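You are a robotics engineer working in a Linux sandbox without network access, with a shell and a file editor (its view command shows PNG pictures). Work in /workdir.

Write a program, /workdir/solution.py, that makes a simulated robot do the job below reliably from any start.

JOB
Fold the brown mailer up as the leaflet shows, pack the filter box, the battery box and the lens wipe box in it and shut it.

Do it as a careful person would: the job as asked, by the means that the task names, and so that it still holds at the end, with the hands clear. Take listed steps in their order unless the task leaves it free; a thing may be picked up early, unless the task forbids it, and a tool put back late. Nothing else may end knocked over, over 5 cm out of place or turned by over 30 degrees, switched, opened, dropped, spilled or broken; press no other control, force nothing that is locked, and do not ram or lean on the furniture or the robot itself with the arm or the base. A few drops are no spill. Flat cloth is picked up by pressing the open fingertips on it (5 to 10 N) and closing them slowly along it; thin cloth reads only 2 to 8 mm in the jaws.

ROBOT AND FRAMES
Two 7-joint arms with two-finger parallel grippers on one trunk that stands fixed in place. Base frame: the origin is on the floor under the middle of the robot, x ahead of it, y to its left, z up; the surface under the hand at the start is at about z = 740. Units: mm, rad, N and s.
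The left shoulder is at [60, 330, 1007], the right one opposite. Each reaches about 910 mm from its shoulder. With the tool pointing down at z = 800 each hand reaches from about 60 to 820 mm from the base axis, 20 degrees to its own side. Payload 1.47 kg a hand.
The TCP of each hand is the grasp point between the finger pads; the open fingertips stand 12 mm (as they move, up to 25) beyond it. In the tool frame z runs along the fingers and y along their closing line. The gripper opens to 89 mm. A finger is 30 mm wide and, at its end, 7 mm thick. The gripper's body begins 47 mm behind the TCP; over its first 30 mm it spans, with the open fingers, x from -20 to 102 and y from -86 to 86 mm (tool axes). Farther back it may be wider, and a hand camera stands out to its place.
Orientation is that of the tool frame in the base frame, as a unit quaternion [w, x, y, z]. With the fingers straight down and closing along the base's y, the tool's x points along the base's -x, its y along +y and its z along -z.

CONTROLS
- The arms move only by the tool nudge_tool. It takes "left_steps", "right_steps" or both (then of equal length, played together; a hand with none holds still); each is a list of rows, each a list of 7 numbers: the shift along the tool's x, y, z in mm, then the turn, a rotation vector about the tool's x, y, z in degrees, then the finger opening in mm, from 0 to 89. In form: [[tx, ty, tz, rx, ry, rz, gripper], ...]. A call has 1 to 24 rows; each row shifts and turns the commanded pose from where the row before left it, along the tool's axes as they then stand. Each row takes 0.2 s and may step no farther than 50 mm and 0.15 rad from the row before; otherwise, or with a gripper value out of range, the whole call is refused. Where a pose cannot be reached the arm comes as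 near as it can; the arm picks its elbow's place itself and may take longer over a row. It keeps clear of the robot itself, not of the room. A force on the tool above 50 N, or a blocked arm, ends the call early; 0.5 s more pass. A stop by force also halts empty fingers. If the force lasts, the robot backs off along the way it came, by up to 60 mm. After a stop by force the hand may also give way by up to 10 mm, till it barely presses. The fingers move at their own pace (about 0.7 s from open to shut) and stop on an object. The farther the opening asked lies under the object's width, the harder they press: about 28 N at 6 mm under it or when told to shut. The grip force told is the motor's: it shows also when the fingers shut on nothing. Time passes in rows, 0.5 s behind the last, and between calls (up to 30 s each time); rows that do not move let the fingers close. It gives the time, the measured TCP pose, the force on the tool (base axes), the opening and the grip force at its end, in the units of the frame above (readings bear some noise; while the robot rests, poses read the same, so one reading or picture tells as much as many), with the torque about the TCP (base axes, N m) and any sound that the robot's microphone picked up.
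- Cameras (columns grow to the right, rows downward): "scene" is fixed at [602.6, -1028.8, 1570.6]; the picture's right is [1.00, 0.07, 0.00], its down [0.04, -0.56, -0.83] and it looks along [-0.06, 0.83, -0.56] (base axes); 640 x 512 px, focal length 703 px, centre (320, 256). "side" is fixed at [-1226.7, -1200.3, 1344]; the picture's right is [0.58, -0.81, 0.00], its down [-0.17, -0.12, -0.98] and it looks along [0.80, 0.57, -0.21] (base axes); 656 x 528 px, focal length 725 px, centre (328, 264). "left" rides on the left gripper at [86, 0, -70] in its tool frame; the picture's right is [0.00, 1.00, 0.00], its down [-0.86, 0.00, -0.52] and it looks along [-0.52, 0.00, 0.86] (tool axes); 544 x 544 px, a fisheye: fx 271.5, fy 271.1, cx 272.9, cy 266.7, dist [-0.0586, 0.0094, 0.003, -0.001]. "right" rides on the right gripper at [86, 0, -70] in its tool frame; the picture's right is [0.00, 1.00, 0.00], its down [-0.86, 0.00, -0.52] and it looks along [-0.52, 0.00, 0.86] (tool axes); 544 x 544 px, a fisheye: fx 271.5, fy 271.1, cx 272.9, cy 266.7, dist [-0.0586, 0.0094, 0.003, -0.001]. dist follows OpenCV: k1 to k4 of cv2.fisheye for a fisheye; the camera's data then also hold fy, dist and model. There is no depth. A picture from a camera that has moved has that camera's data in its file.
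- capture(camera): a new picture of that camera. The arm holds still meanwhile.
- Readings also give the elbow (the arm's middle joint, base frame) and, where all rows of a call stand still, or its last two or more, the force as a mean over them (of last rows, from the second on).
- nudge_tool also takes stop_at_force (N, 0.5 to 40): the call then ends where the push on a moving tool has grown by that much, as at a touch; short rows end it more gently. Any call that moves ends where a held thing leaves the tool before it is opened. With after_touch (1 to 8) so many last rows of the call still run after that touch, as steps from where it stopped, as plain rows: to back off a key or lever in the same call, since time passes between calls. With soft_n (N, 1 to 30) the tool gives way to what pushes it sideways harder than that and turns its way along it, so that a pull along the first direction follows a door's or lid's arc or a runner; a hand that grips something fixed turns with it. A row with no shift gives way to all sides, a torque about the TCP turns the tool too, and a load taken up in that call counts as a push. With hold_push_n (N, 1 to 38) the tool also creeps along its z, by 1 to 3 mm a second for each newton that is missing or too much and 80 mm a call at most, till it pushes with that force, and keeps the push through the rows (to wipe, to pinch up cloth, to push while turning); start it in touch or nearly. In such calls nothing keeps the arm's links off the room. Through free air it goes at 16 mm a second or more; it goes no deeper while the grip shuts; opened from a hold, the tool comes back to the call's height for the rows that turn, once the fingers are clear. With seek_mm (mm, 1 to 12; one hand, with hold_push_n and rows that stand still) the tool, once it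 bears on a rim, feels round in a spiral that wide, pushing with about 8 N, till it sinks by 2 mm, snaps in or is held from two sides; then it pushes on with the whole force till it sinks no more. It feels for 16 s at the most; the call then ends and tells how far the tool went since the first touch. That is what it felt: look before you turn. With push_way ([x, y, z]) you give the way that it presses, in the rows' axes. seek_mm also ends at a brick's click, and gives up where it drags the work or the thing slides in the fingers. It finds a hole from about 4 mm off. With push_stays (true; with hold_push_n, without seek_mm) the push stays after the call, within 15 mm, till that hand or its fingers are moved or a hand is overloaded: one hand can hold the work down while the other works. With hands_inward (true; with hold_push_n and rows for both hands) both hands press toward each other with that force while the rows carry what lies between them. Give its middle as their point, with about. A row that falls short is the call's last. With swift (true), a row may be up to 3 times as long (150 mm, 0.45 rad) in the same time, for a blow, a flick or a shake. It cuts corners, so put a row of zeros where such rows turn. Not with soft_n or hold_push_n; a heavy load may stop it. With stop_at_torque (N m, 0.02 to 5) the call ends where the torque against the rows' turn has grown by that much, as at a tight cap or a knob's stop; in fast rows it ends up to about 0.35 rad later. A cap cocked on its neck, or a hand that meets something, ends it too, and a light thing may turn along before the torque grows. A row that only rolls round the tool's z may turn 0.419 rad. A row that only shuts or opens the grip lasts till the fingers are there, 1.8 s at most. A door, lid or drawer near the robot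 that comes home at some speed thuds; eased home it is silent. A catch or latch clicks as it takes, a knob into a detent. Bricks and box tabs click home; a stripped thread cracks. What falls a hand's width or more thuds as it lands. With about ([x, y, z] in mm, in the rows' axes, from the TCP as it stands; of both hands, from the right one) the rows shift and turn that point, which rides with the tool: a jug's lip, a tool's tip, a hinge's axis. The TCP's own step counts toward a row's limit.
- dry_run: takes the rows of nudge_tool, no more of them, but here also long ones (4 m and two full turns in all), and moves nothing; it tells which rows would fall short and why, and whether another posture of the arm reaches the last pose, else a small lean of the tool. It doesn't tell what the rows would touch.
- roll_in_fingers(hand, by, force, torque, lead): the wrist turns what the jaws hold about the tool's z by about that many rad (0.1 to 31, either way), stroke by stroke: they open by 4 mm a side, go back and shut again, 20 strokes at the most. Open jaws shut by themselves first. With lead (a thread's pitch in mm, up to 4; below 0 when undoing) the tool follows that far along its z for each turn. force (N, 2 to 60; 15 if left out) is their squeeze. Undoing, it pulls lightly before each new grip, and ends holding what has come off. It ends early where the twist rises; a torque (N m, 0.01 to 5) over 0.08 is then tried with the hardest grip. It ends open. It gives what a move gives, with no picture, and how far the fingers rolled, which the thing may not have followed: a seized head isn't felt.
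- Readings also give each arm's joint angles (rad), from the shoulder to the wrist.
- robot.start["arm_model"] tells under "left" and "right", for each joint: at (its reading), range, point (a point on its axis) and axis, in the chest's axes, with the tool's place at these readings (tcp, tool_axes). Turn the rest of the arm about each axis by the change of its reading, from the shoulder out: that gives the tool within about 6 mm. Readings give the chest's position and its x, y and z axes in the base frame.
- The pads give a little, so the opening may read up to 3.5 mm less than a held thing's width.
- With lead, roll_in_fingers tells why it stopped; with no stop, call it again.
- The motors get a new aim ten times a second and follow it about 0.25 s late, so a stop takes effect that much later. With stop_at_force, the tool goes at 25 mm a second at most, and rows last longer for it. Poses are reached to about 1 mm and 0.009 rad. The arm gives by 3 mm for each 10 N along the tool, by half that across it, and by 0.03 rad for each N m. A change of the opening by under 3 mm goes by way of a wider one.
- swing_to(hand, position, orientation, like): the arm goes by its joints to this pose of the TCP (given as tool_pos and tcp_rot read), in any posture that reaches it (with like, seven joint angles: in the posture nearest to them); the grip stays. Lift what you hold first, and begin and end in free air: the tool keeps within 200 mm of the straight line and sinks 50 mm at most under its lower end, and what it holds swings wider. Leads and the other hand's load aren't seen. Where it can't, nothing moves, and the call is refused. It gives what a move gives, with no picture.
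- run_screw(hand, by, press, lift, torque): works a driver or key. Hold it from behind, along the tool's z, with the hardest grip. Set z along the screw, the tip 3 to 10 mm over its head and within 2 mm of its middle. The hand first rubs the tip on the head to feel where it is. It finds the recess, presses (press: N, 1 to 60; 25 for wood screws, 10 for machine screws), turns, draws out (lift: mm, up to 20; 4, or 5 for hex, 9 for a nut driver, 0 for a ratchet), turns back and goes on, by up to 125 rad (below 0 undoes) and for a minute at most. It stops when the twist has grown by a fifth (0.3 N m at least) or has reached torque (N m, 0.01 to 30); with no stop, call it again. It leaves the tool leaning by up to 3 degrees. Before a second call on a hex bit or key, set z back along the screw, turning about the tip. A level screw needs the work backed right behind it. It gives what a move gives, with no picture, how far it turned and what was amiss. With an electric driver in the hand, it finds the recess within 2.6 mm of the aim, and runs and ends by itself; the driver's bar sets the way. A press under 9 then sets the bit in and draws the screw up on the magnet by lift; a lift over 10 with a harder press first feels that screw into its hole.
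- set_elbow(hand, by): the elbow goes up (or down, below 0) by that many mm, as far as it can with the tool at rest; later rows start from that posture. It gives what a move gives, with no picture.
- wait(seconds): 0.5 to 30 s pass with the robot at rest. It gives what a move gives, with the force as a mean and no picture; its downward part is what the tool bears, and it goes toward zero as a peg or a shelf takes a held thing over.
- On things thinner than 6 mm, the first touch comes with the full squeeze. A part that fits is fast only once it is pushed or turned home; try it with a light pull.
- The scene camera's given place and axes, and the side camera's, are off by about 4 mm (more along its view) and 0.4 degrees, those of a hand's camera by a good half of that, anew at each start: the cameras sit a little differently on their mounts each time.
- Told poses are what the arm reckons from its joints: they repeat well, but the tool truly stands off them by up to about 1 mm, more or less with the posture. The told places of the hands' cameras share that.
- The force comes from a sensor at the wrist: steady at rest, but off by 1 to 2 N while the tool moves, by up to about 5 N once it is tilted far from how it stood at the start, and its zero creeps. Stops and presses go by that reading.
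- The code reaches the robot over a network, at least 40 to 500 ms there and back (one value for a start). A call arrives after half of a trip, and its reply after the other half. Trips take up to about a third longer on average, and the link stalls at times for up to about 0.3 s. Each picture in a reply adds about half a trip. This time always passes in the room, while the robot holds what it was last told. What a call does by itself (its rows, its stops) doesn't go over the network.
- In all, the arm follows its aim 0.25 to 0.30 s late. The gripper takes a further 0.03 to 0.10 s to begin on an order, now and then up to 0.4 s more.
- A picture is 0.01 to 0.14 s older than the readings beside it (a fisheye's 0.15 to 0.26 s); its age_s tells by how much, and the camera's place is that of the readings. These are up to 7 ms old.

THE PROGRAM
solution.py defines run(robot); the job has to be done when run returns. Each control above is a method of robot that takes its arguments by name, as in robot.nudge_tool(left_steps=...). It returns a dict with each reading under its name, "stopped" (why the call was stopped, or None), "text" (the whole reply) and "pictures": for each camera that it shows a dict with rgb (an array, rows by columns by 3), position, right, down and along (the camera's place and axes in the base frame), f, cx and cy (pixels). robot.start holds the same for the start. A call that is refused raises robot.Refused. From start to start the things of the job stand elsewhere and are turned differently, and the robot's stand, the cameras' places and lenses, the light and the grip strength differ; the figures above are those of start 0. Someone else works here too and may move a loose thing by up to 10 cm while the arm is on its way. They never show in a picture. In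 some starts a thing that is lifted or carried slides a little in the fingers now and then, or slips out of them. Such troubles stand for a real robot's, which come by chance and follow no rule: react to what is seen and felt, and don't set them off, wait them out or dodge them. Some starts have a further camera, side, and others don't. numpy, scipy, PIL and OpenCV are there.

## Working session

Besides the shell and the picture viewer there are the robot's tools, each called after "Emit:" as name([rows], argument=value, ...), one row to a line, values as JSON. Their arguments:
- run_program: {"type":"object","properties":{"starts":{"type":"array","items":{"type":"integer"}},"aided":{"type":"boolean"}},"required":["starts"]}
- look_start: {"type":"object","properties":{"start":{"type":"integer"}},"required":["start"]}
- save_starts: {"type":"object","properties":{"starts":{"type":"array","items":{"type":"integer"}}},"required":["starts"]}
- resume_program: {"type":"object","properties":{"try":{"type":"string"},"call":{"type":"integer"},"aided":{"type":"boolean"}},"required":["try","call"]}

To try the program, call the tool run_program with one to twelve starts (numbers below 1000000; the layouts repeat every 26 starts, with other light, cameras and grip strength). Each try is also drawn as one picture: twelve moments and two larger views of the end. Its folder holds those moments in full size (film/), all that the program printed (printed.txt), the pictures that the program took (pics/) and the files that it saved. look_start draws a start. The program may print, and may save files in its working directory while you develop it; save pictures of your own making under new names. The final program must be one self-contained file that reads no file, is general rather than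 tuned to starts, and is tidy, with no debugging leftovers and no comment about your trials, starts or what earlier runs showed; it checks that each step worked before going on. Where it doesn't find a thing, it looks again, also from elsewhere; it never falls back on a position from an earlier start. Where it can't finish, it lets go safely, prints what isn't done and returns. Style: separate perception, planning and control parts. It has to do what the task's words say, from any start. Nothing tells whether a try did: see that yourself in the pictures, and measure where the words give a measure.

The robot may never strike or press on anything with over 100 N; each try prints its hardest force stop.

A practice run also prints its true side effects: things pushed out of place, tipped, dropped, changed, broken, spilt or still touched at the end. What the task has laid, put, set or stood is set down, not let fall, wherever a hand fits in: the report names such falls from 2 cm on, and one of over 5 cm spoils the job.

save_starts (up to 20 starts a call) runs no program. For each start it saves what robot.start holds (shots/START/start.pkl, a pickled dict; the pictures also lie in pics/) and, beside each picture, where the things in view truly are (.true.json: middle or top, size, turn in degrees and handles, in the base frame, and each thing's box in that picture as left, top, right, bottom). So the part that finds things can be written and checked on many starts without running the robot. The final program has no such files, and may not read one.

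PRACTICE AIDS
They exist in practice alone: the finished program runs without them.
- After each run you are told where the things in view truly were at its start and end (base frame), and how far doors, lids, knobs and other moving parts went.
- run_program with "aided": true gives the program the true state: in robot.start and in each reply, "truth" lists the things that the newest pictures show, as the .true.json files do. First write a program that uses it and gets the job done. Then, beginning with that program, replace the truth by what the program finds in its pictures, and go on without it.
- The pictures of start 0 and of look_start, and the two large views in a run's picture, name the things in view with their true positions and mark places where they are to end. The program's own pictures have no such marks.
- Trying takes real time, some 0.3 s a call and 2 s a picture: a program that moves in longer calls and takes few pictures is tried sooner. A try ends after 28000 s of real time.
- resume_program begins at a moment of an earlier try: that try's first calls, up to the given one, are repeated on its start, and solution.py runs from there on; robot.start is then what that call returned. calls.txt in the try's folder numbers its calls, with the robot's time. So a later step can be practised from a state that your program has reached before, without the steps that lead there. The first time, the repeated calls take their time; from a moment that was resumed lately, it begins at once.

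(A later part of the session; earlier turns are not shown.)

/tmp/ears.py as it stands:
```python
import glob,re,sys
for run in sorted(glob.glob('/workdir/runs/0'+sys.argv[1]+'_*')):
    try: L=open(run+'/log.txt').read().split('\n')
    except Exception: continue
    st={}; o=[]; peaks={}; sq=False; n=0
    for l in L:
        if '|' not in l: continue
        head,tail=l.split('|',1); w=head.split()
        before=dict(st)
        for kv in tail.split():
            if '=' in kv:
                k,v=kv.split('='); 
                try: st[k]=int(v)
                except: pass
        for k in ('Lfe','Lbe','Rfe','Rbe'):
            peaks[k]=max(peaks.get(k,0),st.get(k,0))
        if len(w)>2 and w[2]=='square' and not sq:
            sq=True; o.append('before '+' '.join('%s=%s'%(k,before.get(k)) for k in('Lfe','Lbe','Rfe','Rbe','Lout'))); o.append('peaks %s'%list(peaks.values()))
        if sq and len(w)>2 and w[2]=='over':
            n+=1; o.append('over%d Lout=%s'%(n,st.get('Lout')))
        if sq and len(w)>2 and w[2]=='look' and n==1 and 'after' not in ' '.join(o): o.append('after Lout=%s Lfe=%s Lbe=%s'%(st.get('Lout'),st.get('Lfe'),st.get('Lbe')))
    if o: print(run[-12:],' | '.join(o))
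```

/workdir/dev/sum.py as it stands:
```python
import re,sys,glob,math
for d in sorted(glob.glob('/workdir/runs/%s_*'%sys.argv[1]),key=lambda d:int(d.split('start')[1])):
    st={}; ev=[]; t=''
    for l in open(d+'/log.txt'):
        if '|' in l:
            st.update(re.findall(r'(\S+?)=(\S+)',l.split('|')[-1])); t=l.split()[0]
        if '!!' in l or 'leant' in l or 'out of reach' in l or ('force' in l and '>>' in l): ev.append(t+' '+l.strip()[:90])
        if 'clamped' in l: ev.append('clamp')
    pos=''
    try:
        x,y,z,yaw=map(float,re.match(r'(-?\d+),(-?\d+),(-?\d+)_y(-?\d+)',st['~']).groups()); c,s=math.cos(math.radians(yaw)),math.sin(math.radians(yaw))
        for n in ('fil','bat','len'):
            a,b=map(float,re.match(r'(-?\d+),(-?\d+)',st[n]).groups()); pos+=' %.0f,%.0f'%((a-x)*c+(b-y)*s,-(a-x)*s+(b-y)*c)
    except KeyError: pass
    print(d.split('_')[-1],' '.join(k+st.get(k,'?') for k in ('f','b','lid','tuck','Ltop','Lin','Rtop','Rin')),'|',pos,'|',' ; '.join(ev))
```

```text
truly, at the start (base frame, mm): brown mailer middle [519.0, -3.0, 741.0], turned -88.0 degrees; filter box middle [422.0, 283.0, 748.0], turned 164.0 degrees; brown mailer inside top [523.0, -2.0, 743.0], turned -88.0 degrees; battery box middle [412.0, -294.0, 751.0], turned -157.0 degrees; lens wipe box middle [686.0, -254.0, 749.0], turned 56.0 degrees; brown mailer left front ear middle [423.0, 116.0, 741.0], turned to -0.0 degrees (shut 90.0, open 0.0); brown mailer right inner wall middle [526.0, -202.0, 741.0], turned to 0.0 degrees (shut 90.0, open 0.0); brown mailer left outer wall middle [515.0, 127.0, 741.0], turned to 0.0 degrees (shut 90.0, open 0.0); brown mailer left wall top middle [513.0, 162.0, 741.0], turned to 0.0 degrees (shut 90.0, open 0.0); brown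 mailer right wall top middle [525.0, -167.0, 741.0], turned to 0.0 degrees (shut 90.0, open 0.0); brown mailer left inner wall middle [512.0, 196.0, 741.0], turned to 0.0 degrees (shut 90.0, open 0.0); brown mailer right outer wall middle [524.0, -133.0, 741.0], turned to 0.0 degrees (shut 90.0, open 0.0); brown mailer front wall middle [426.0, -6.0, 741.0], turned to 0.0 degrees (shut 90.0, open 0.0); brown mailer right front ear middle [432.0, -128.0, 741.0], turned to -0.0 degrees (shut 90.0, open 0.0); brown mailer left back ear middle [606.0, 123.0, 741.0], turned to 0.0 degrees (shut 90.0, open 0.0); brown mailer right back ear middle [615.0, -122.0, 741.0], turned to 0.0 degrees (shut 90.0, open 0.0)
truly, at the end (base frame, mm): brown mailer middle [500.0, -27.0, 741.0], turned -86.0 degrees; filter box middle [481.0, -25.0, 751.0], turned -84.0 degrees; brown mailer inside top [504.0, -27.0, 743.0], turned -86.0 degrees; battery box middle [506.0, 33.0, 754.0], turned 95.0 degrees; lens wipe box middle [516.0, -80.0, 752.0], turned 98.0 degrees; brown mailer left wall top middle [493.0, 68.0, 805.0], turned to 87.5 degrees (shut 90.0, open 0.0); brown mailer right wall top middle [508.0, -122.0, 805.0], turned to 86.8 degrees (shut 90.0, open 0.0); brown mailer left front ear middle [458.0, 65.0, 772.0], turned to 89.5 degrees (shut 90.0, open 0.0); brown mailer right front ear middle [473.0, -125.0, 772.0], turned to 89.5 degrees (shut 90.0, open 0.0); brown mailer left lid wing middle [494.0, 60.0, 780.0], turned to 87.9 degrees (shut 90.0, open 0.0); brown mailer lid middle [501.0, -27.0, 804.0], turned to 90.5 degrees (shut 90.0, open 0.0); brown mailer right lid wing middle [508.0, -115.0, 780.0], turned to 88.2 degrees (shut 90.0, open 0.0); brown mailer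 left outer wall middle [492.0, 71.0, 773.0], turned to 89.6 degrees (shut 90.0, open 0.0); brown mailer left inner wall middle [493.0, 64.0, 774.0], turned to 92.9 degrees (shut 90.0, open 0.0); brown mailer right inner wall middle [507.0, -119.0, 774.0], turned to 93.4 degrees (shut 90.0, open 0.0); brown mailer right outer wall middle [508.0, -125.0, 773.0], turned to 89.6 degrees (shut 90.0, open 0.0)
truly, parts that move: brown mailer left front ear turns from 90 (shut) to 0 (open) degrees: -0 at the start, -1.8 to 155.1 on the way, 89.5 at the end; brown mailer right inner wall turns from 90 (shut) to 0 (open) degrees: 0 at the start, 0 to 139.8 on the way, 93.4 at the end; brown mailer left outer wall turns from 90 (shut) to 0 (open) degrees: 0 at the start, 0 to 90.5 on the way, 89.6 at the end; brown mailer left wall top turns from 90 (shut) to 0 (open) degrees: 0 at the start, -2.6 to 89.1 on the way, 87.5 at the end; brown mailer right wall top turns from 90 (shut) to 0 (open) degrees: 0 at the start, -2.8 to 90.1 on the way, 86.8 at the end; brown mailer left inner wall turns from 90 (shut) to 0 (open) degrees: 0 at the start, 0 to 139.9 on the way, 92.9 at the end; brown mailer right outer wall turns from 90 (shut) to 0 (open) degrees: 0 at the start, -0.1 to 90.5 on the way, 89.6 at the end; brown mailer front wall turns from 90 (shut) to 0 (open) degrees: 0 at the start, -0.1 to 135.7 on the way, 89.4 at the end
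Trying again: the lens wipe box is not where it was.
Trying again: a move was stopped: stopped in row 11 (right hand): the held thing left the tool; the commanded pose is now the measured one.
The mailer is folded, packed and shut.

start 139: the program ran to its end; ended at 1196 s after 485 calls; force stops 0; side effects: none; picture: runs/083_start139/film.png
truly, at the start (base frame, mm): brown mailer middle [537.0, -25.0, 741.0], turned -107.0 degrees; filter box middle [496.0, 381.0, 748.0], turned -44.0 degrees; brown mailer inside top [541.0, -27.0, 743.0], turned -107.0 degrees; battery box middle [419.0, -314.0, 751.0], turned -45.0 degrees; lens wipe box middle [545.0, -373.0, 749.0], turned 75.0 degrees; brown mailer left front ear middle [485.0, 118.0, 741.0], turned to -0.0 degrees (shut 90.0, open 0.0); brown mailer right inner wall middle [479.0, -216.0, 741.0], turned to 0.0 degrees (shut 90.0, open 0.0); brown mailer right wall top middle [489.0, -183.0, 741.0], turned to 0.0 degrees (shut 90.0, open 0.0); brown mailer front wall middle [448.0, 2.0, 741.0], turned to 0.0 degrees (shut 90.0, open 0.0); brown mailer left outer wall middle [575.0, 99.0, 741.0], turned to 0.0 degrees (shut 90.0, open 0.0); brown mailer left wall top middle [585.0, 132.0, 741.0], turned to 0.0 degrees (shut 90.0, open 0.0); brown mailer right outer wall middle [499.0, -150.0, 741.0], turned to 0.0 degrees (shut 90.0, open 0.0); brown mailer left inner wall middle [595.0, 165.0, 741.0], turned to 0.0 degrees (shut 90.0, open 0.0); brown mailer right front ear middle [413.0, -116.0, 741.0], turned to -0.0 degrees (shut 90.0, open 0.0); brown mailer right back ear middle [589.0, -169.0, 741.0], turned to 0.0 degrees (shut 90.0, open 0.0); brown mailer left back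 ear middle [660.0, 65.0, 741.0], turned to 0.0 degrees (shut 90.0, open 0.0)
truly, at the end (base frame, mm): brown mailer middle [500.0, -30.0, 741.0], turned -89.0 degrees; brown mailer inside top [504.0, -30.0, 743.0], turned -89.0 degrees; battery box middle [514.0, 30.0, 754.0], turned -89.0 degrees; lens wipe box middle [513.0, -81.0, 752.0], turned 92.0 degrees; brown mailer right wall top middle [501.0, -125.0, 805.0], turned to 86.1 degrees (shut 90.0, open 0.0); brown mailer left wall top middle [499.0, 66.0, 805.0], turned to 87.7 degrees (shut 90.0, open 0.0); brown mailer right front ear middle [467.0, -125.0, 772.0], turned to 89.5 degrees (shut 90.0, open 0.0); brown mailer left front ear middle [465.0, 65.0, 772.0], turned to 89.5 degrees (shut 90.0, open 0.0); brown mailer right lid wing middle [502.0, -117.0, 780.0], turned to 88.3 degrees (shut 90.0, open 0.0); brown mailer left lid wing middle [499.0, 58.0, 780.0], turned to 87.9 degrees (shut 90.0, open 0.0); brown mailer lid middle [501.0, -30.0, 804.0], turned to 90.4 degrees (shut 90.0, open 0.0); brown mailer right inner wall middle [501.0, -121.0, 774.0], turned to 93.9 degrees (shut 90.0, open 0.0); brown mailer right outer wall middle [501.0, -128.0, 773.0], turned to 89.6 degrees (shut 90.0, open 0.0); brown mailer left outer wall middle [499.0, 69.0, 773.0], turned to 89.6 degrees (shut 90.0, open 0.0); brown mailer left inner wall middle [499.0, 62.0, 774.0], turned to 92.7 degrees (shut 90.0, open 0.0); brown mailer tuck flap middle [442.0, -30.0, 774.0], turned to 89.2 degrees (shut 90.0, open 0.0)
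truly, parts that move: brown mailer left front ear turns from 90 (shut) to 0 (open) degrees: -0 at the start, -2.5 to 155.7 on the way, 89.5 at the end; brown mailer right inner wall turns from 90 (shut) to 0 (open) degrees: 0 at the start, 0 to 140.2 on the way, 93.9 at the end; brown mailer right wall top turns from 90 (shut) to 0 (open) degrees: 0 at the start, -2.6 to 89.5 on the way, 86.1 at the end; brown mailer front wall turns from 90 (shut) to 0 (open) degrees: 0 at the start, -0.1 to 136.4 on the way, 89.3 at the end; brown mailer left outer wall turns from 90 (shut) to 0 (open) degrees: 0 at the start, -0.5 to 90.5 on the way, 89.6 at the end; brown mailer left wall top turns from 90 (shut) to 0 (open) degrees: 0 at the start, -2.6 to 89.4 on the way, 87.7 at the end; brown mailer right outer wall turns from 90 (shut) to 0 (open) degrees: 0 at the start, 0 to 90.5 on the way, 89.6 at the end; brown mailer left inner wall turns from 90 (shut) to 0 (open) degrees: 0 at the start, 0 to 140.6 on the way, 92.7 at the end
Trying again: the lens wipe box is not where it was.
Trying again: a move was stopped: stopped in row 7 (right hand): the held thing left the tool; the commanded pose is now the measured one.
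The mailer is folded, packed and shut.

start 140: the program ran to its end; ended at 1290 s after 456 calls; force stops 0; side effects: none; picture: runs/083_start140/film.png
truly, at the start (base frame, mm): brown mailer middle [514.0, 81.0, 741.0], turned -117.0 degrees; filter box middle [436.0, 343.0, 748.0], turned -174.0 degrees; brown mailer inside top [517.0, 79.0, 743.0], turned -117.0 degrees; battery box middle [519.0, -264.0, 751.0], turned -40.0 degrees; lens wipe box middle [750.0, -253.0, 749.0], turned 94.0 degrees; brown mailer left front ear middle [488.0, 232.0, 741.0], turned to -0.0 degrees (shut 90.0, open 0.0); brown mailer left outer wall middle [573.0, 197.0, 741.0], turned to 0.0 degrees (shut 90.0, open 0.0); brown mailer front wall middle [431.0, 123.0, 741.0], turned to 0.0 degrees (shut 90.0, open 0.0); brown mailer left wall top middle [589.0, 228.0, 741.0], turned to 0.0 degrees (shut 90.0, open 0.0); brown mailer left inner wall middle [604.0, 258.0, 741.0], turned to 0.0 degrees (shut 90.0, open 0.0); brown mailer right inner wall middle [423.0, -97.0, 741.0], turned to 0.0 degrees (shut 90.0, open 0.0); brown mailer left back ear middle [651.0, 148.0, 741.0], turned to 0.0 degrees (shut 90.0, open 0.0); brown mailer right wall top middle [439.0, -66.0, 741.0], turned to 0.0 degrees (shut 90.0, open 0.0); brown mailer back wall middle [597.0, 38.0, 741.0], turned to -0.0 degrees (shut 90.0, open 0.0); brown mailer right outer wall middle [455.0, -35.0, 741.0], turned to 0.0 degrees (shut 90.0, open 0.0); brown mailer right front ear middle [376.0, 14.0, 741.0], turned to -0.0 degrees (shut 90.0, open 0.0)
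truly, at the end (base frame, mm): brown mailer middle [495.0, -32.0, 741.0], turned -88.0 degrees; filter box middle [479.0, -29.0, 751.0], turned 92.0 degrees; brown mailer inside top [499.0, -32.0, 743.0], turned -88.0 degrees; battery box middle [513.0, 26.0, 754.0], turned -88.0 degrees; lens wipe box middle [514.0, -84.0, 752.0], turned 94.0 degrees; brown mailer left wall top middle [491.0, 63.0, 805.0], turned to 86.2 degrees (shut 90.0, open 0.0); brown mailer right wall top middle [499.0, -127.0, 805.0], turned to 84.7 degrees (shut 90.0, open 0.0); brown mailer left front ear middle [458.0, 62.0, 772.0], turned to 89.6 degrees (shut 90.0, open 0.0); brown mailer left lid wing middle [492.0, 56.0, 781.0], turned to 87.9 degrees (shut 90.0, open 0.0); brown mailer right front ear middle [465.0, -128.0, 772.0], turned to 89.6 degrees (shut 90.0, open 0.0); brown mailer right lid wing middle [499.0, -119.0, 781.0], turned to 88.6 degrees (shut 90.0, open 0.0); brown mailer lid middle [497.0, -32.0, 805.0], turned to 89.9 degrees (shut 90.0, open 0.0); brown mailer left outer wall middle [491.0, 67.0, 773.0], turned to 89.6 degrees (shut 90.0, open 0.0); brown mailer left inner wall middle [492.0, 60.0, 774.0], turned to 94.2 degrees (shut 90.0, open 0.0); brown mailer right inner wall middle [499.0, -123.0, 774.0], turned to 95.1 degrees (shut 90.0, open 0.0); brown mailer right outer wall middle [499.0, -130.0, 773.0], turned to 89.6 degrees (shut 90.0, open 0.0)
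truly, parts that move: brown mailer left front ear turns from 90 (shut) to 0 (open) degrees: -0 at the start, -2.1 to 156.4 on the way, 89.6 at the end; brown mailer left outer wall turns from 90 (shut) to 0 (open) degrees: 0 at the start, -0.1 to 90.5 on the way, 89.6 at the end; brown mailer front wall turns from 90 (shut) to 0 (open) degrees: 0 at the start, 0 to 136 on the way, 90.3 at the end; brown mailer left wall top turns from 90 (shut) to 0 (open) degrees: 0 at the start, -2.9 to 89.2 on the way, 86.2 at the end; brown mailer left inner wall turns from 90 (shut) to 0 (open) degrees: 0 at the start, 0 to 140.1 on the way, 94.2 at the end; brown mailer right inner wall turns from 90 (shut) to 0 (open) degrees: 0 at the start, 0 to 139.9 on the way, 95.1 at the end; brown mailer left back ear turns from 90 (shut) to 0 (open) degrees: 0 at the start, -1.2 to 153.1 on the way, 89.6 at the end; brown mailer right wall top turns from 90 (shut) to 0 (open) degrees: 0 at the start, -2.9 to 89 on the way, 84.7 at the end
Trying again: a move was stopped: stopped in row 15 (right hand): the held thing left the tool; the commanded pose is now the measured one.
Trying again: the battery box is not where it was.
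The mailer is folded, packed and shut.

start 141: the program ran to its end; ended at 564 s after 190 calls; force stops 0; side effects: none; picture: runs/083_start141/film.png
truly, at the start (base frame, mm): brown mailer middle [546.0, -112.0, 741.0], turned -87.0 degrees; filter box middle [633.0, 154.0, 748.0], turned 83.0 degrees; brown mailer inside top [550.0, -112.0, 743.0], turned -87.0 degrees; battery box middle [628.0, -424.0, 751.0], turned 40.0 degrees; lens wipe box middle [773.0, -417.0, 749.0], turned -127.0 degrees; brown mailer left outer wall middle [539.0, 18.0, 741.0], turned to 0.0 degrees (shut 90.0, open 0.0); brown mailer left wall top middle [537.0, 53.0, 741.0], turned to 0.0 degrees (shut 90.0, open 0.0); brown mailer left inner wall middle [535.0, 87.0, 741.0], turned to 0.0 degrees (shut 90.0, open 0.0); brown mailer left front ear middle [448.0, 5.0, 741.0], turned to -0.0 degrees (shut 90.0, open 0.0); brown mailer left back ear middle [631.0, 16.0, 741.0], turned to 0.0 degrees (shut 90.0, open 0.0); brown mailer front wall middle [453.0, -117.0, 741.0], turned to 0.0 degrees (shut 90.0, open 0.0); brown mailer back wall middle [639.0, -107.0, 741.0], turned to -0.0 degrees (shut 90.0, open 0.0); brown mailer right front ear middle [461.0, -239.0, 741.0], turned to -0.0 degrees (shut 90.0, open 0.0); brown mailer left lid wing middle [725.0, 9.0, 741.0], turned to 0.0 degrees (shut 90.0, open 0.0); brown mailer right inner wall middle [557.0, -311.0, 741.0], turned to 0.0 degrees (shut 90.0, open 0.0); brown mailer right wall top middle [555.0, -276.0, 741.0], turned to 0.0 degrees (shut 90.0, open 0.0)
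truly, at the end (base frame, mm): brown mailer middle [554.0, -37.0, 741.0], turned -88.0 degrees; filter box middle [661.0, 333.0, 748.0], turned 130.0 degrees; brown mailer inside top [558.0, -36.0, 743.0], turned -88.0 degrees; battery box middle [628.0, -424.0, 751.0], turned 40.0 degrees; lens wipe box middle [773.0, -417.0, 749.0], turned -127.0 degrees; brown mailer left front ear middle [506.0, 57.0, 779.0], turned to 89.8 degrees (shut 90.0, open 0.0); brown mailer right front ear middle [511.0, -131.0, 779.0], turned to 93.2 degrees (shut 90.0, open 0.0); brown mailer left lid wing middle [659.0, 77.0, 856.0], turned to 0.1 degrees (shut 90.0, open 0.0); brown mailer right lid wing middle [665.0, -144.0, 856.0], turned to 0.6 degrees (shut 90.0, open 0.0); brown mailer tuck flap middle [695.0, -33.0, 937.0], turned to -0.0 degrees (shut 90.0, open 0.0); brown mailer lid middle [662.0, -34.0, 855.0], turned to -0.3 degrees (shut 90.0, open 0.0); brown mailer front wall middle [482.0, -38.0, 771.0], turned to 70.5 degrees (shut 90.0, open 0.0); brown mailer left back ear middle [599.0, 60.0, 780.0], turned to 89.1 degrees (shut 90.0, open 0.0); brown mailer left outer wall middle [550.0, 93.0, 742.0], turned to 0.0 degrees (shut 90.0, open 0.0); brown mailer right back ear middle [624.0, -156.0, 772.0], turned to 14.9 degrees (shut 90.0, open 0.0); brown mailer right outer wall middle [558.0, -166.0, 742.0], turned to 0.2 degrees (shut 90.0, open 0.0)
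truly, parts that move: brown mailer left outer wall turns from 90 (shut) to 0 (open) degrees: 0 at the start, 0 to 0.1 on the way, 0 at the end; brown mailer left wall top turns from 90 (shut) to 0 (open) degrees: 0 at the start, 0 to 0.1 on the way, 0 at the end; brown mailer left inner wall turns from 90 (shut) to 0 (open) degrees: 0 at the start, 0 to 0 on the way, -0 at the end; brown mailer left front ear turns from 90 (shut) to 0 (open) degrees: -0 at the start, -2 to 155.1 on the way, 89.8 at the end; brown mailer left back ear turns from 90 (shut) to 0 (open) degrees: 0 at the start, -1.2 to 154.4 on the way, 89.1 at the end; brown mailer front wall turns from 90 (shut) to 0 (open) degrees: 0 at the start, -0.1 to 135.9 on the way, 70.5 at the end; brown mailer back wall turns from 90 (shut) to 0 (open) degrees: -0 at the start, -0.1 to 136.4 on the way, 68 at the end; brown mailer right front ear turns from 90 (shut) to 0 (open) degrees: -0 at the start, -0.6 to 156.4 on the way, 93.2 at the end
Trying again: the right arm does not reach its work.
Trying again: the right arm does not reach its work.
Trying again: the right arm does not reach its work.
Stopped because the right ears could not be folded. Not done: turning the ears in, raising the side walls, rolling the side walls over, packing, shutting the lid.

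start 142: the program ran to its end; ended at 1200 s after 486 calls; force stops 0; side effects: none; picture: runs/083_start142/film.png
truly, at the start (base frame, mm): brown mailer middle [462.0, 68.0, 741.0], turned -112.0 degrees; filter box middle [328.0, 298.0, 748.0], turned 148.0 degrees; brown mailer inside top [466.0, 67.0, 743.0], turned -112.0 degrees; battery box middle [396.0, -246.0, 751.0], turned -138.0 degrees; lens wipe box middle [575.0, -305.0, 749.0], turned 16.0 degrees; brown mailer front wall middle [376.0, 103.0, 741.0], turned to 0.0 degrees (shut 90.0, open 0.0); brown mailer left front ear middle [422.0, 216.0, 741.0], turned to -0.0 degrees (shut 90.0, open 0.0); brown mailer left outer wall middle [510.0, 189.0, 741.0], turned to 0.0 degrees (shut 90.0, open 0.0); brown mailer left wall top middle [523.0, 221.0, 741.0], turned to 0.0 degrees (shut 90.0, open 0.0); brown mailer back wall middle [549.0, 34.0, 741.0], turned to -0.0 degrees (shut 90.0, open 0.0); brown mailer left back ear middle [593.0, 148.0, 741.0], turned to 0.0 degrees (shut 90.0, open 0.0); brown mailer left inner wall middle [536.0, 253.0, 741.0], turned to 0.0 degrees (shut 90.0, open 0.0); brown mailer right inner wall middle [389.0, -117.0, 741.0], turned to 0.0 degrees (shut 90.0, open 0.0); brown mailer right front ear middle [332.0, -12.0, 741.0], turned to -0.0 degrees (shut 90.0, open 0.0); brown mailer right wall top middle [401.0, -85.0, 741.0], turned to 0.0 degrees (shut 90.0, open 0.0); brown mailer right outer wall middle [414.0, -53.0, 741.0], turned to 0.0 degrees (shut 90.0, open 0.0)
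truly, at the end (base frame, mm): brown mailer middle [492.0, -32.0, 741.0], turned -86.0 degrees; filter box middle [474.0, -28.0, 751.0], turned 4.0 degrees; brown mailer inside top [496.0, -31.0, 743.0], turned -86.0 degrees; battery box middle [507.0, 28.0, 754.0], turned 93.0 degrees; brown mailer left wall top middle [486.0, 63.0, 804.0], turned to 90.8 degrees (shut 90.0, open 0.0); brown mailer right wall top middle [498.0, -127.0, 805.0], turned to 89.8 degrees (shut 90.0, open 0.0); brown mailer left front ear middle [452.0, 61.0, 772.0], turned to 89.5 degrees (shut 90.0, open 0.0); brown mailer left lid wing middle [490.0, 56.0, 781.0], turned to 87.9 degrees (shut 90.0, open 0.0); brown mailer right front ear middle [464.0, -129.0, 772.0], turned to 89.5 degrees (shut 90.0, open 0.0); brown mailer right lid wing middle [501.0, -119.0, 781.0], turned to 88.4 degrees (shut 90.0, open 0.0); brown mailer lid middle [496.0, -31.0, 804.0], turned to 92.7 degrees (shut 90.0, open 0.0); brown mailer left outer wall middle [486.0, 67.0, 773.0], turned to 89.6 degrees (shut 90.0, open 0.0); brown mailer left inner wall middle [486.0, 60.0, 773.0], turned to 89.6 degrees (shut 90.0, open 0.0); brown mailer right outer wall middle [498.0, -130.0, 773.0], turned to 89.6 degrees (shut 90.0, open 0.0); brown mailer right inner wall middle [498.0, -123.0, 774.0], turned to 90.2 degrees (shut 90.0, open 0.0); brown mailer tuck flap middle [435.0, -35.0, 776.0], turned to 86.6 degrees (shut 90.0, open 0.0)
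truly, parts that move: brown mailer front wall turns from 90 (shut) to 0 (open) degrees: 0 at the start, 0 to 136.4 on the way, 89.7 at the end; brown mailer left front ear turns from 90 (shut) to 0 (open) degrees: -0 at the start, -2.5 to 155 on the way, 89.5 at the end; brown mailer left outer wall turns from 90 (shut) to 0 (open) degrees: 0 at the start, -0.8 to 90.5 on the way, 89.6 at the end; brown mailer left wall top turns from 90 (shut) to 0 (open) degrees: 0 at the start, -2.6 to 92.7 on the way, 90.8 at the end; brown mailer back wall turns from 90 (shut) to 0 (open) degrees: -0 at the start, -0.1 to 136.3 on the way, 87.3 at the end; brown mailer left back ear turns from 90 (shut) to 0 (open) degrees: 0 at the start, -1.2 to 155.7 on the way, 89.5 at the end; brown mailer left inner wall turns from 90 (shut) to 0 (open) degrees: 0 at the start, 0 to 140.4 on the way, 89.6 at the end; brown mailer right inner wall turns from 90 (shut) to 0 (open) degrees: 0 at the start, 0 to 139.9 on the way, 90.2 at the end
Trying again: the battery box is not where it was.
Trying again: a move was stopped: stopped in row 7 (left hand): the held thing left the tool; the commanded pose is now the measured one.
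The mailer is folded, packed and shut.

start 145: the program ran to its end; ended at 1135 s after 454 calls; force stops 0; side effects: none; picture: runs/083_start145/film.png
truly, at the start (base frame, mm): brown mailer middle [560.0, 44.0, 741.0], turned -84.0 degrees; filter box middle [518.0, 348.0, 748.0], turned 78.0 degrees; brown mailer inside top [564.0, 44.0, 743.0], turned -84.0 degrees; battery box middle [749.0, -136.0, 751.0], turned 112.0 degrees; lens wipe box middle [714.0, -250.0, 749.0], turned 32.0 degrees; brown mailer left front ear middle [457.0, 156.0, 741.0], turned to -0.0 degrees (shut 90.0, open 0.0); brown mailer left wall top middle [544.0, 208.0, 741.0], turned to 0.0 degrees (shut 90.0, open 0.0); brown mailer left outer wall middle [547.0, 173.0, 741.0], turned to 0.0 degrees (shut 90.0, open 0.0); brown mailer left inner wall middle [540.0, 242.0, 741.0], turned to 0.0 degrees (shut 90.0, open 0.0); brown mailer front wall middle [468.0, 34.0, 741.0], turned to 0.0 degrees (shut 90.0, open 0.0); brown mailer left back ear middle [639.0, 175.0, 741.0], turned to 0.0 degrees (shut 90.0, open 0.0); brown mailer back wall middle [653.0, 53.0, 741.0], turned to -0.0 degrees (shut 90.0, open 0.0); brown mailer right front ear middle [482.0, -88.0, 741.0], turned to -0.0 degrees (shut 90.0, open 0.0); brown mailer left lid wing middle [734.0, 172.0, 741.0], turned to 0.0 degrees (shut 90.0, open 0.0); brown mailer right outer wall middle [574.0, -86.0, 741.0], turned to 0.0 degrees (shut 90.0, open 0.0)
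truly, at the end (base frame, mm): brown mailer middle [511.0, -29.0, 741.0], turned -87.0 degrees; filter box middle [492.0, -26.0, 751.0], turned 2.0 degrees; battery box middle [526.0, 31.0, 754.0], turned 93.0 degrees; lens wipe box middle [527.0, -82.0, 752.0], turned 93.0 degrees; brown mailer left wall top middle [507.0, 66.0, 805.0], turned to 86.1 degrees (shut 90.0, open 0.0); brown mailer right wall top middle [515.0, -124.0, 805.0], turned to 85.3 degrees (shut 90.0, open 0.0); brown mailer left front ear middle [473.0, 64.0, 772.0], turned to 89.6 degrees (shut 90.0, open 0.0); brown mailer left lid wing middle [508.0, 59.0, 781.0], turned to 87.9 degrees (shut 90.0, open 0.0); brown mailer right front ear middle [482.0, -126.0, 772.0], turned to 89.6 degrees (shut 90.0, open 0.0); brown mailer right lid wing middle [516.0, -117.0, 781.0], turned to 88.0 degrees (shut 90.0, open 0.0); brown mailer lid middle [513.0, -29.0, 804.0], turned to 90.4 degrees (shut 90.0, open 0.0); brown mailer left outer wall middle [507.0, 69.0, 773.0], turned to 89.6 degrees (shut 90.0, open 0.0); brown mailer left inner wall middle [507.0, 63.0, 774.0], turned to 94.3 degrees (shut 90.0, open 0.0); brown mailer right inner wall middle [515.0, -121.0, 774.0], turned to 95.0 degrees (shut 90.0, open 0.0); brown mailer right outer wall middle [515.0, -128.0, 773.0], turned to 89.6 degrees (shut 90.0, open 0.0); brown mailer tuck flap middle [453.0, -32.0, 775.0], turned to 89.2 degrees (shut 90.0, open 0.0)
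truly, parts that move: brown mailer left front ear turns from 90 (shut) to 0 (open) degrees: -0 at the start, -2.4 to 153.2 on the way, 89.6 at the end; brown mailer left wall top turns from 90 (shut) to 0 (open) degrees: 0 at the start, -2.8 to 89 on the way, 86.1 at the end; brown mailer left outer wall turns from 90 (shut) to 0 (open) degrees: 0 at the start, -0.1 to 90.5 on the way, 89.6 at the end; brown mailer left inner wall turns from 90 (shut) to 0 (open) degrees: 0 at the start, 0 to 140.1 on the way, 94.3 at the end; brown mailer front wall turns from 90 (shut) to 0 (open) degrees: 0 at the start, -0.1 to 136.3 on the way, 90.3 at the end; brown mailer left back ear turns from 90 (shut) to 0 (open) degrees: 0 at the start, -1.2 to 153.5 on the way, 89.6 at the end; brown mailer back wall turns from 90 (shut) to 0 (open) degrees: -0 at the start, -0.1 to 136.5 on the way, 90.1 at the end; brown mailer right front ear turns from 90 (shut) to 0 (open) degrees: -0 at the start, -0.9 to 156 on the way, 89.6 at the end
The mailer is folded, packed and shut.

start 146: the program ran to its end; ended at 1233 s after 487 calls; force stops 0; side effects: none; picture: runs/083_start146/film.png
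truly, at the start (base frame, mm): brown mailer middle [440.0, 4.0, 741.0], turned -120.0 degrees; filter box middle [575.0, 291.0, 748.0], turned -24.0 degrees; brown mailer inside top [443.0, 2.0, 743.0], turned -120.0 degrees; battery box middle [383.0, -315.0, 751.0], turned 61.0 degrees; lens wipe box middle [599.0, -322.0, 749.0], turned -180.0 degrees; brown mailer right back ear middle [457.0, -148.0, 741.0], turned to 0.0 degrees (shut 90.0, open 0.0); brown mailer right lid wing middle [544.0, -185.0, 741.0], turned to 0.0 degrees (shut 90.0, open 0.0); brown mailer right inner wall middle [339.0, -169.0, 741.0], turned to 0.0 degrees (shut 90.0, open 0.0); brown mailer right wall top middle [357.0, -139.0, 741.0], turned to 0.0 degrees (shut 90.0, open 0.0); brown mailer left front ear middle [422.0, 155.0, 741.0], turned to -0.0 degrees (shut 90.0, open 0.0); brown mailer right outer wall middle [374.0, -109.0, 741.0], turned to 0.0 degrees (shut 90.0, open 0.0); brown mailer front wall middle [359.0, 50.0, 741.0], turned to 0.0 degrees (shut 90.0, open 0.0); brown mailer left outer wall middle [505.0, 116.0, 741.0], turned to 0.0 degrees (shut 90.0, open 0.0); brown mailer left wall top middle [523.0, 146.0, 741.0], turned to 0.0 degrees (shut 90.0, open 0.0); brown mailer lid middle [599.0, -89.0, 741.0], turned to -0.0 degrees (shut 90.0, open 0.0); brown mailer left inner wall middle [540.0, 176.0, 741.0], turned to 0.0 degrees (shut 90.0, open 0.0)
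truly, at the end (base frame, mm): brown mailer middle [488.0, -30.0, 741.0], turned -89.0 degrees; filter box middle [474.0, -27.0, 751.0], turned -89.0 degrees; brown mailer inside top [492.0, -30.0, 743.0], turned -89.0 degrees; battery box middle [504.0, 27.0, 754.0], turned 91.0 degrees; lens wipe box middle [506.0, -84.0, 752.0], turned -88.0 degrees; brown mailer left wall top middle [487.0, 65.0, 804.0], turned to 91.8 degrees (shut 90.0, open 0.0); brown mailer right wall top middle [489.0, -126.0, 805.0], turned to 86.9 degrees (shut 90.0, open 0.0); brown mailer left front ear middle [451.0, 64.0, 773.0], turned to 89.5 degrees (shut 90.0, open 0.0); brown mailer right front ear middle [454.0, -126.0, 773.0], turned to 89.5 degrees (shut 90.0, open 0.0); brown mailer left lid wing middle [487.0, 57.0, 780.0], turned to 87.9 degrees (shut 90.0, open 0.0); brown mailer right lid wing middle [490.0, -118.0, 780.0], turned to 88.1 degrees (shut 90.0, open 0.0); brown mailer lid middle [489.0, -30.0, 804.0], turned to 90.7 degrees (shut 90.0, open 0.0); brown mailer left outer wall middle [486.0, 68.0, 773.0], turned to 89.6 degrees (shut 90.0, open 0.0); brown mailer left inner wall middle [487.0, 61.0, 773.0], turned to 88.6 degrees (shut 90.0, open 0.0); brown mailer right inner wall middle [489.0, -122.0, 774.0], turned to 93.3 degrees (shut 90.0, open 0.0); brown mailer right outer wall middle [489.0, -129.0, 773.0], turned to 89.6 degrees (shut 90.0, open 0.0)
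truly, parts that move: brown mailer right back ear turns from 90 (shut) to 0 (open) degrees: 0 at the start, -1.1 to 155 on the way, 89.6 at the end; brown mailer right lid wing turns from 90 (shut) to 0 (open) degrees: 0 at the start, -2.6 to 89 on the way, 88.1 at the end; brown mailer right inner wall turns from 90 (shut) to 0 (open) degrees: 0 at the start, 0 to 139.9 on the way, 93.3 at the end; brown mailer right wall top turns from 90 (shut) to 0 (open) degrees: 0 at the start, -2.5 to 90.5 on the way, 86.9 at the end; brown mailer left front ear turns from 90 (shut) to 0 (open) degrees: -0 at the start, -2.3 to 156.2 on the way, 89.5 at the end; brown mailer right outer wall turns from 90 (shut) to 0 (open) degrees: 0 at the start, -0.6 to 90.5 on the way, 89.6 at the end; brown mailer front wall turns from 90 (shut) to 0 (open) degrees: 0 at the start, 0 to 136.2 on the way, 87.7 at the end; brown mailer left outer wall turns from 90 (shut) to 0 (open) degrees: 0 at the start, 0 to 90.5 on the way, 89.6 at the end
Trying again: the battery box has moved.
The mailer is folded, packed and shut.
```

```bash
cd /workdir; python3 dev/sum.py 083 | cut -c1-330; python3 /tmp/ears.py 83; for d in runs/083*; do echo -n "$(grep -c 'pressed [0-9] \[' $d/log.txt) "; done
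```

```text
start133 f80 b90 lid-1 tuck? Ltop1 Lin26 Rtop0 Rin22 |  -220,-21 585,-9 551,174 | 1031.0 !! TROUBLE the right side wall could not be folded
start134 f70 b71 lid? tuck? Ltop? Lin? Rtop0 Rin0 |  -374,69 394,-0 371,150 | 247.5 >> right hand out of reach, approached as far as the arm can: row 18 (row 18: the arm is s ; 422.3 !! TROUBLE the right arm does not reach its work ; 476.9 !! TROUBLE the right arm does not reach its work ; 531.6 !! TROUBLE the right arm does not
start135 f89 b91 lid91 tuck88 Ltop87 Lin93 Rtop88 Rin92 |  -3,-11 -58,18 52,16 | 
start136 f88 b91 lid90 tuck89 Ltop91 Lin89 Rtop90 Rin90 |  1,-19 -59,10 61,20 | 
start137 f90 b90 lid90 tuck90 Ltop88 Lin93 Rtop87 Rin92 |  -4,-13 -59,19 56,17 | clamp
start138 f89 b91 lid91 tuck89 Ltop88 Lin93 Rtop87 Rin93 |  -3,-19 -59,10 54,12 | 859.5 !! TROUBLE the lens wipe box is not where it was ; 910.5 !! TROUBLE a move was stopped: stopped in row 11 (right hand): the held thing left the too
start139 f89 b91 lid90 tuck89 Ltop88 Lin93 Rtop86 Rin94 |  -3,-19 -60,15 51,12 | 786.1 !! TROUBLE the lens wipe box is not where it was ; 904.1 !! TROUBLE a move was stopped: stopped in row 7 (right hand): the held thing left the tool
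start140 f90 b90 lid90 tuck90 Ltop86 Lin94 Rtop85 Rin95 |  -4,-16 -57,20 53,17 | 44.6 !! TROUBLE a move was stopped: stopped in row 15 (right hand): the held thing left the too ; 89.2 !! TROUBLE the battery box is not where it was ; clamp
start141 f71 b68 lid? tuck? Ltop? Lin? Rtop0 Rin0 |  -366,120 389,60 387,206 | 439.4 !! TROUBLE the right arm does not reach its work ; 495.5 !! TROUBLE the right arm does not reach its work ; 551.0 !! TROUBLE the right arm does not reach its work ; 563.5 !! TROUBLE the right ears could not be folded
start142 f90 b91 lid93 tuck87 Ltop91 Lin90 Rtop90 Rin90 |  -5,-18 -59,19 55,14 | 873.0 !! TROUBLE the battery box is not where it was ; 982.2 !! TROUBLE a move was stopped: stopped in row 7 (left hand): the held thing left the tool;
start145 f90 b90 lid90 tuck89 Ltop86 Lin94 Rtop85 Rin95 |  -4,-19 -59,18 54,13 | clamp
start146 f88 b91 lid91 tuck89 Ltop92 Lin89 Rtop87 Rin93 |  -3,-14 -57,17 54,17 | 925.8 !! TROUBLE the battery box has moved
083_start133 before Lfe=89 Lbe=88 Rfe=91 Rbe=89 Lout=43 | peaks [155, 153, 157, 155] | over1 Lout=43 | after Lout=43 Lfe=89 Lbe=88 | over2 Lout=40 | over3 Lout=40
083_start135 before Lfe=90 Lbe=88 Rfe=91 Rbe=90 Lout=44 | peaks [156, 153, 159, 156] | over1 Lout=42 | after Lout=41 Lfe=88 Lbe=86 | over2 Lout=89
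083_start136 before Lfe=90 Lbe=88 Rfe=91 Rbe=89 Lout=43 | peaks [155, 151, 157, 155] | over1 Lout=41 | after Lout=40 Lfe=86 Lbe=87 | over2 Lout=89
083_start137 before Lfe=90 Lbe=89 Rfe=90 Rbe=91 Lout=44 | peaks [156, 154, 154, 157] | over1 Lout=44 | after Lout=43 Lfe=88 Lbe=87 | over2 Lout=90
083_start138 before Lfe=90 Lbe=89 Rfe=91 Rbe=91 Lout=43 | peaks [155, 154, 156, 157] | over1 Lout=43 | after Lout=42 Lfe=90 Lbe=88 | over2 Lout=90
083_start139 before Lfe=90 Lbe=88 Rfe=91 Rbe=90 Lout=44 | peaks [156, 153, 156, 156] | over1 Lout=41 | after Lout=41 Lfe=88 Lbe=87 | over2 Lout=90
083_start140 before Lfe=90 Lbe=89 Rfe=90 Rbe=92 Lout=44 | peaks [156, 153, 156, 158] | over1 Lout=42 | after Lout=42 Lfe=89 Lbe=86 | over2 Lout=88
083_start142 before Lfe=90 Lbe=90 Rfe=90 Rbe=91 Lout=43 | peaks [155, 156, 156, 157] | over1 Lout=43 | after Lout=40 Lfe=87 Lbe=87 | over2 Lout=89
083_start145 before Lfe=89 Lbe=88 Rfe=90 Rbe=91 Lout=44 | peaks [153, 154, 156, 159] | over1 Lout=42 | after Lout=42 Lfe=86 Lbe=85 | over2 Lout=90
083_start146 before Lfe=91 Lbe=88 Rfe=91 Rbe=89 Lout=44 | peaks [156, 153, 158, 155] | over1 Lout=42 | after Lout=42 Lfe=87 Lbe=85 | over2 Lout=89
9 0 2 2 2 3 2 2 0 2 2 2 
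```

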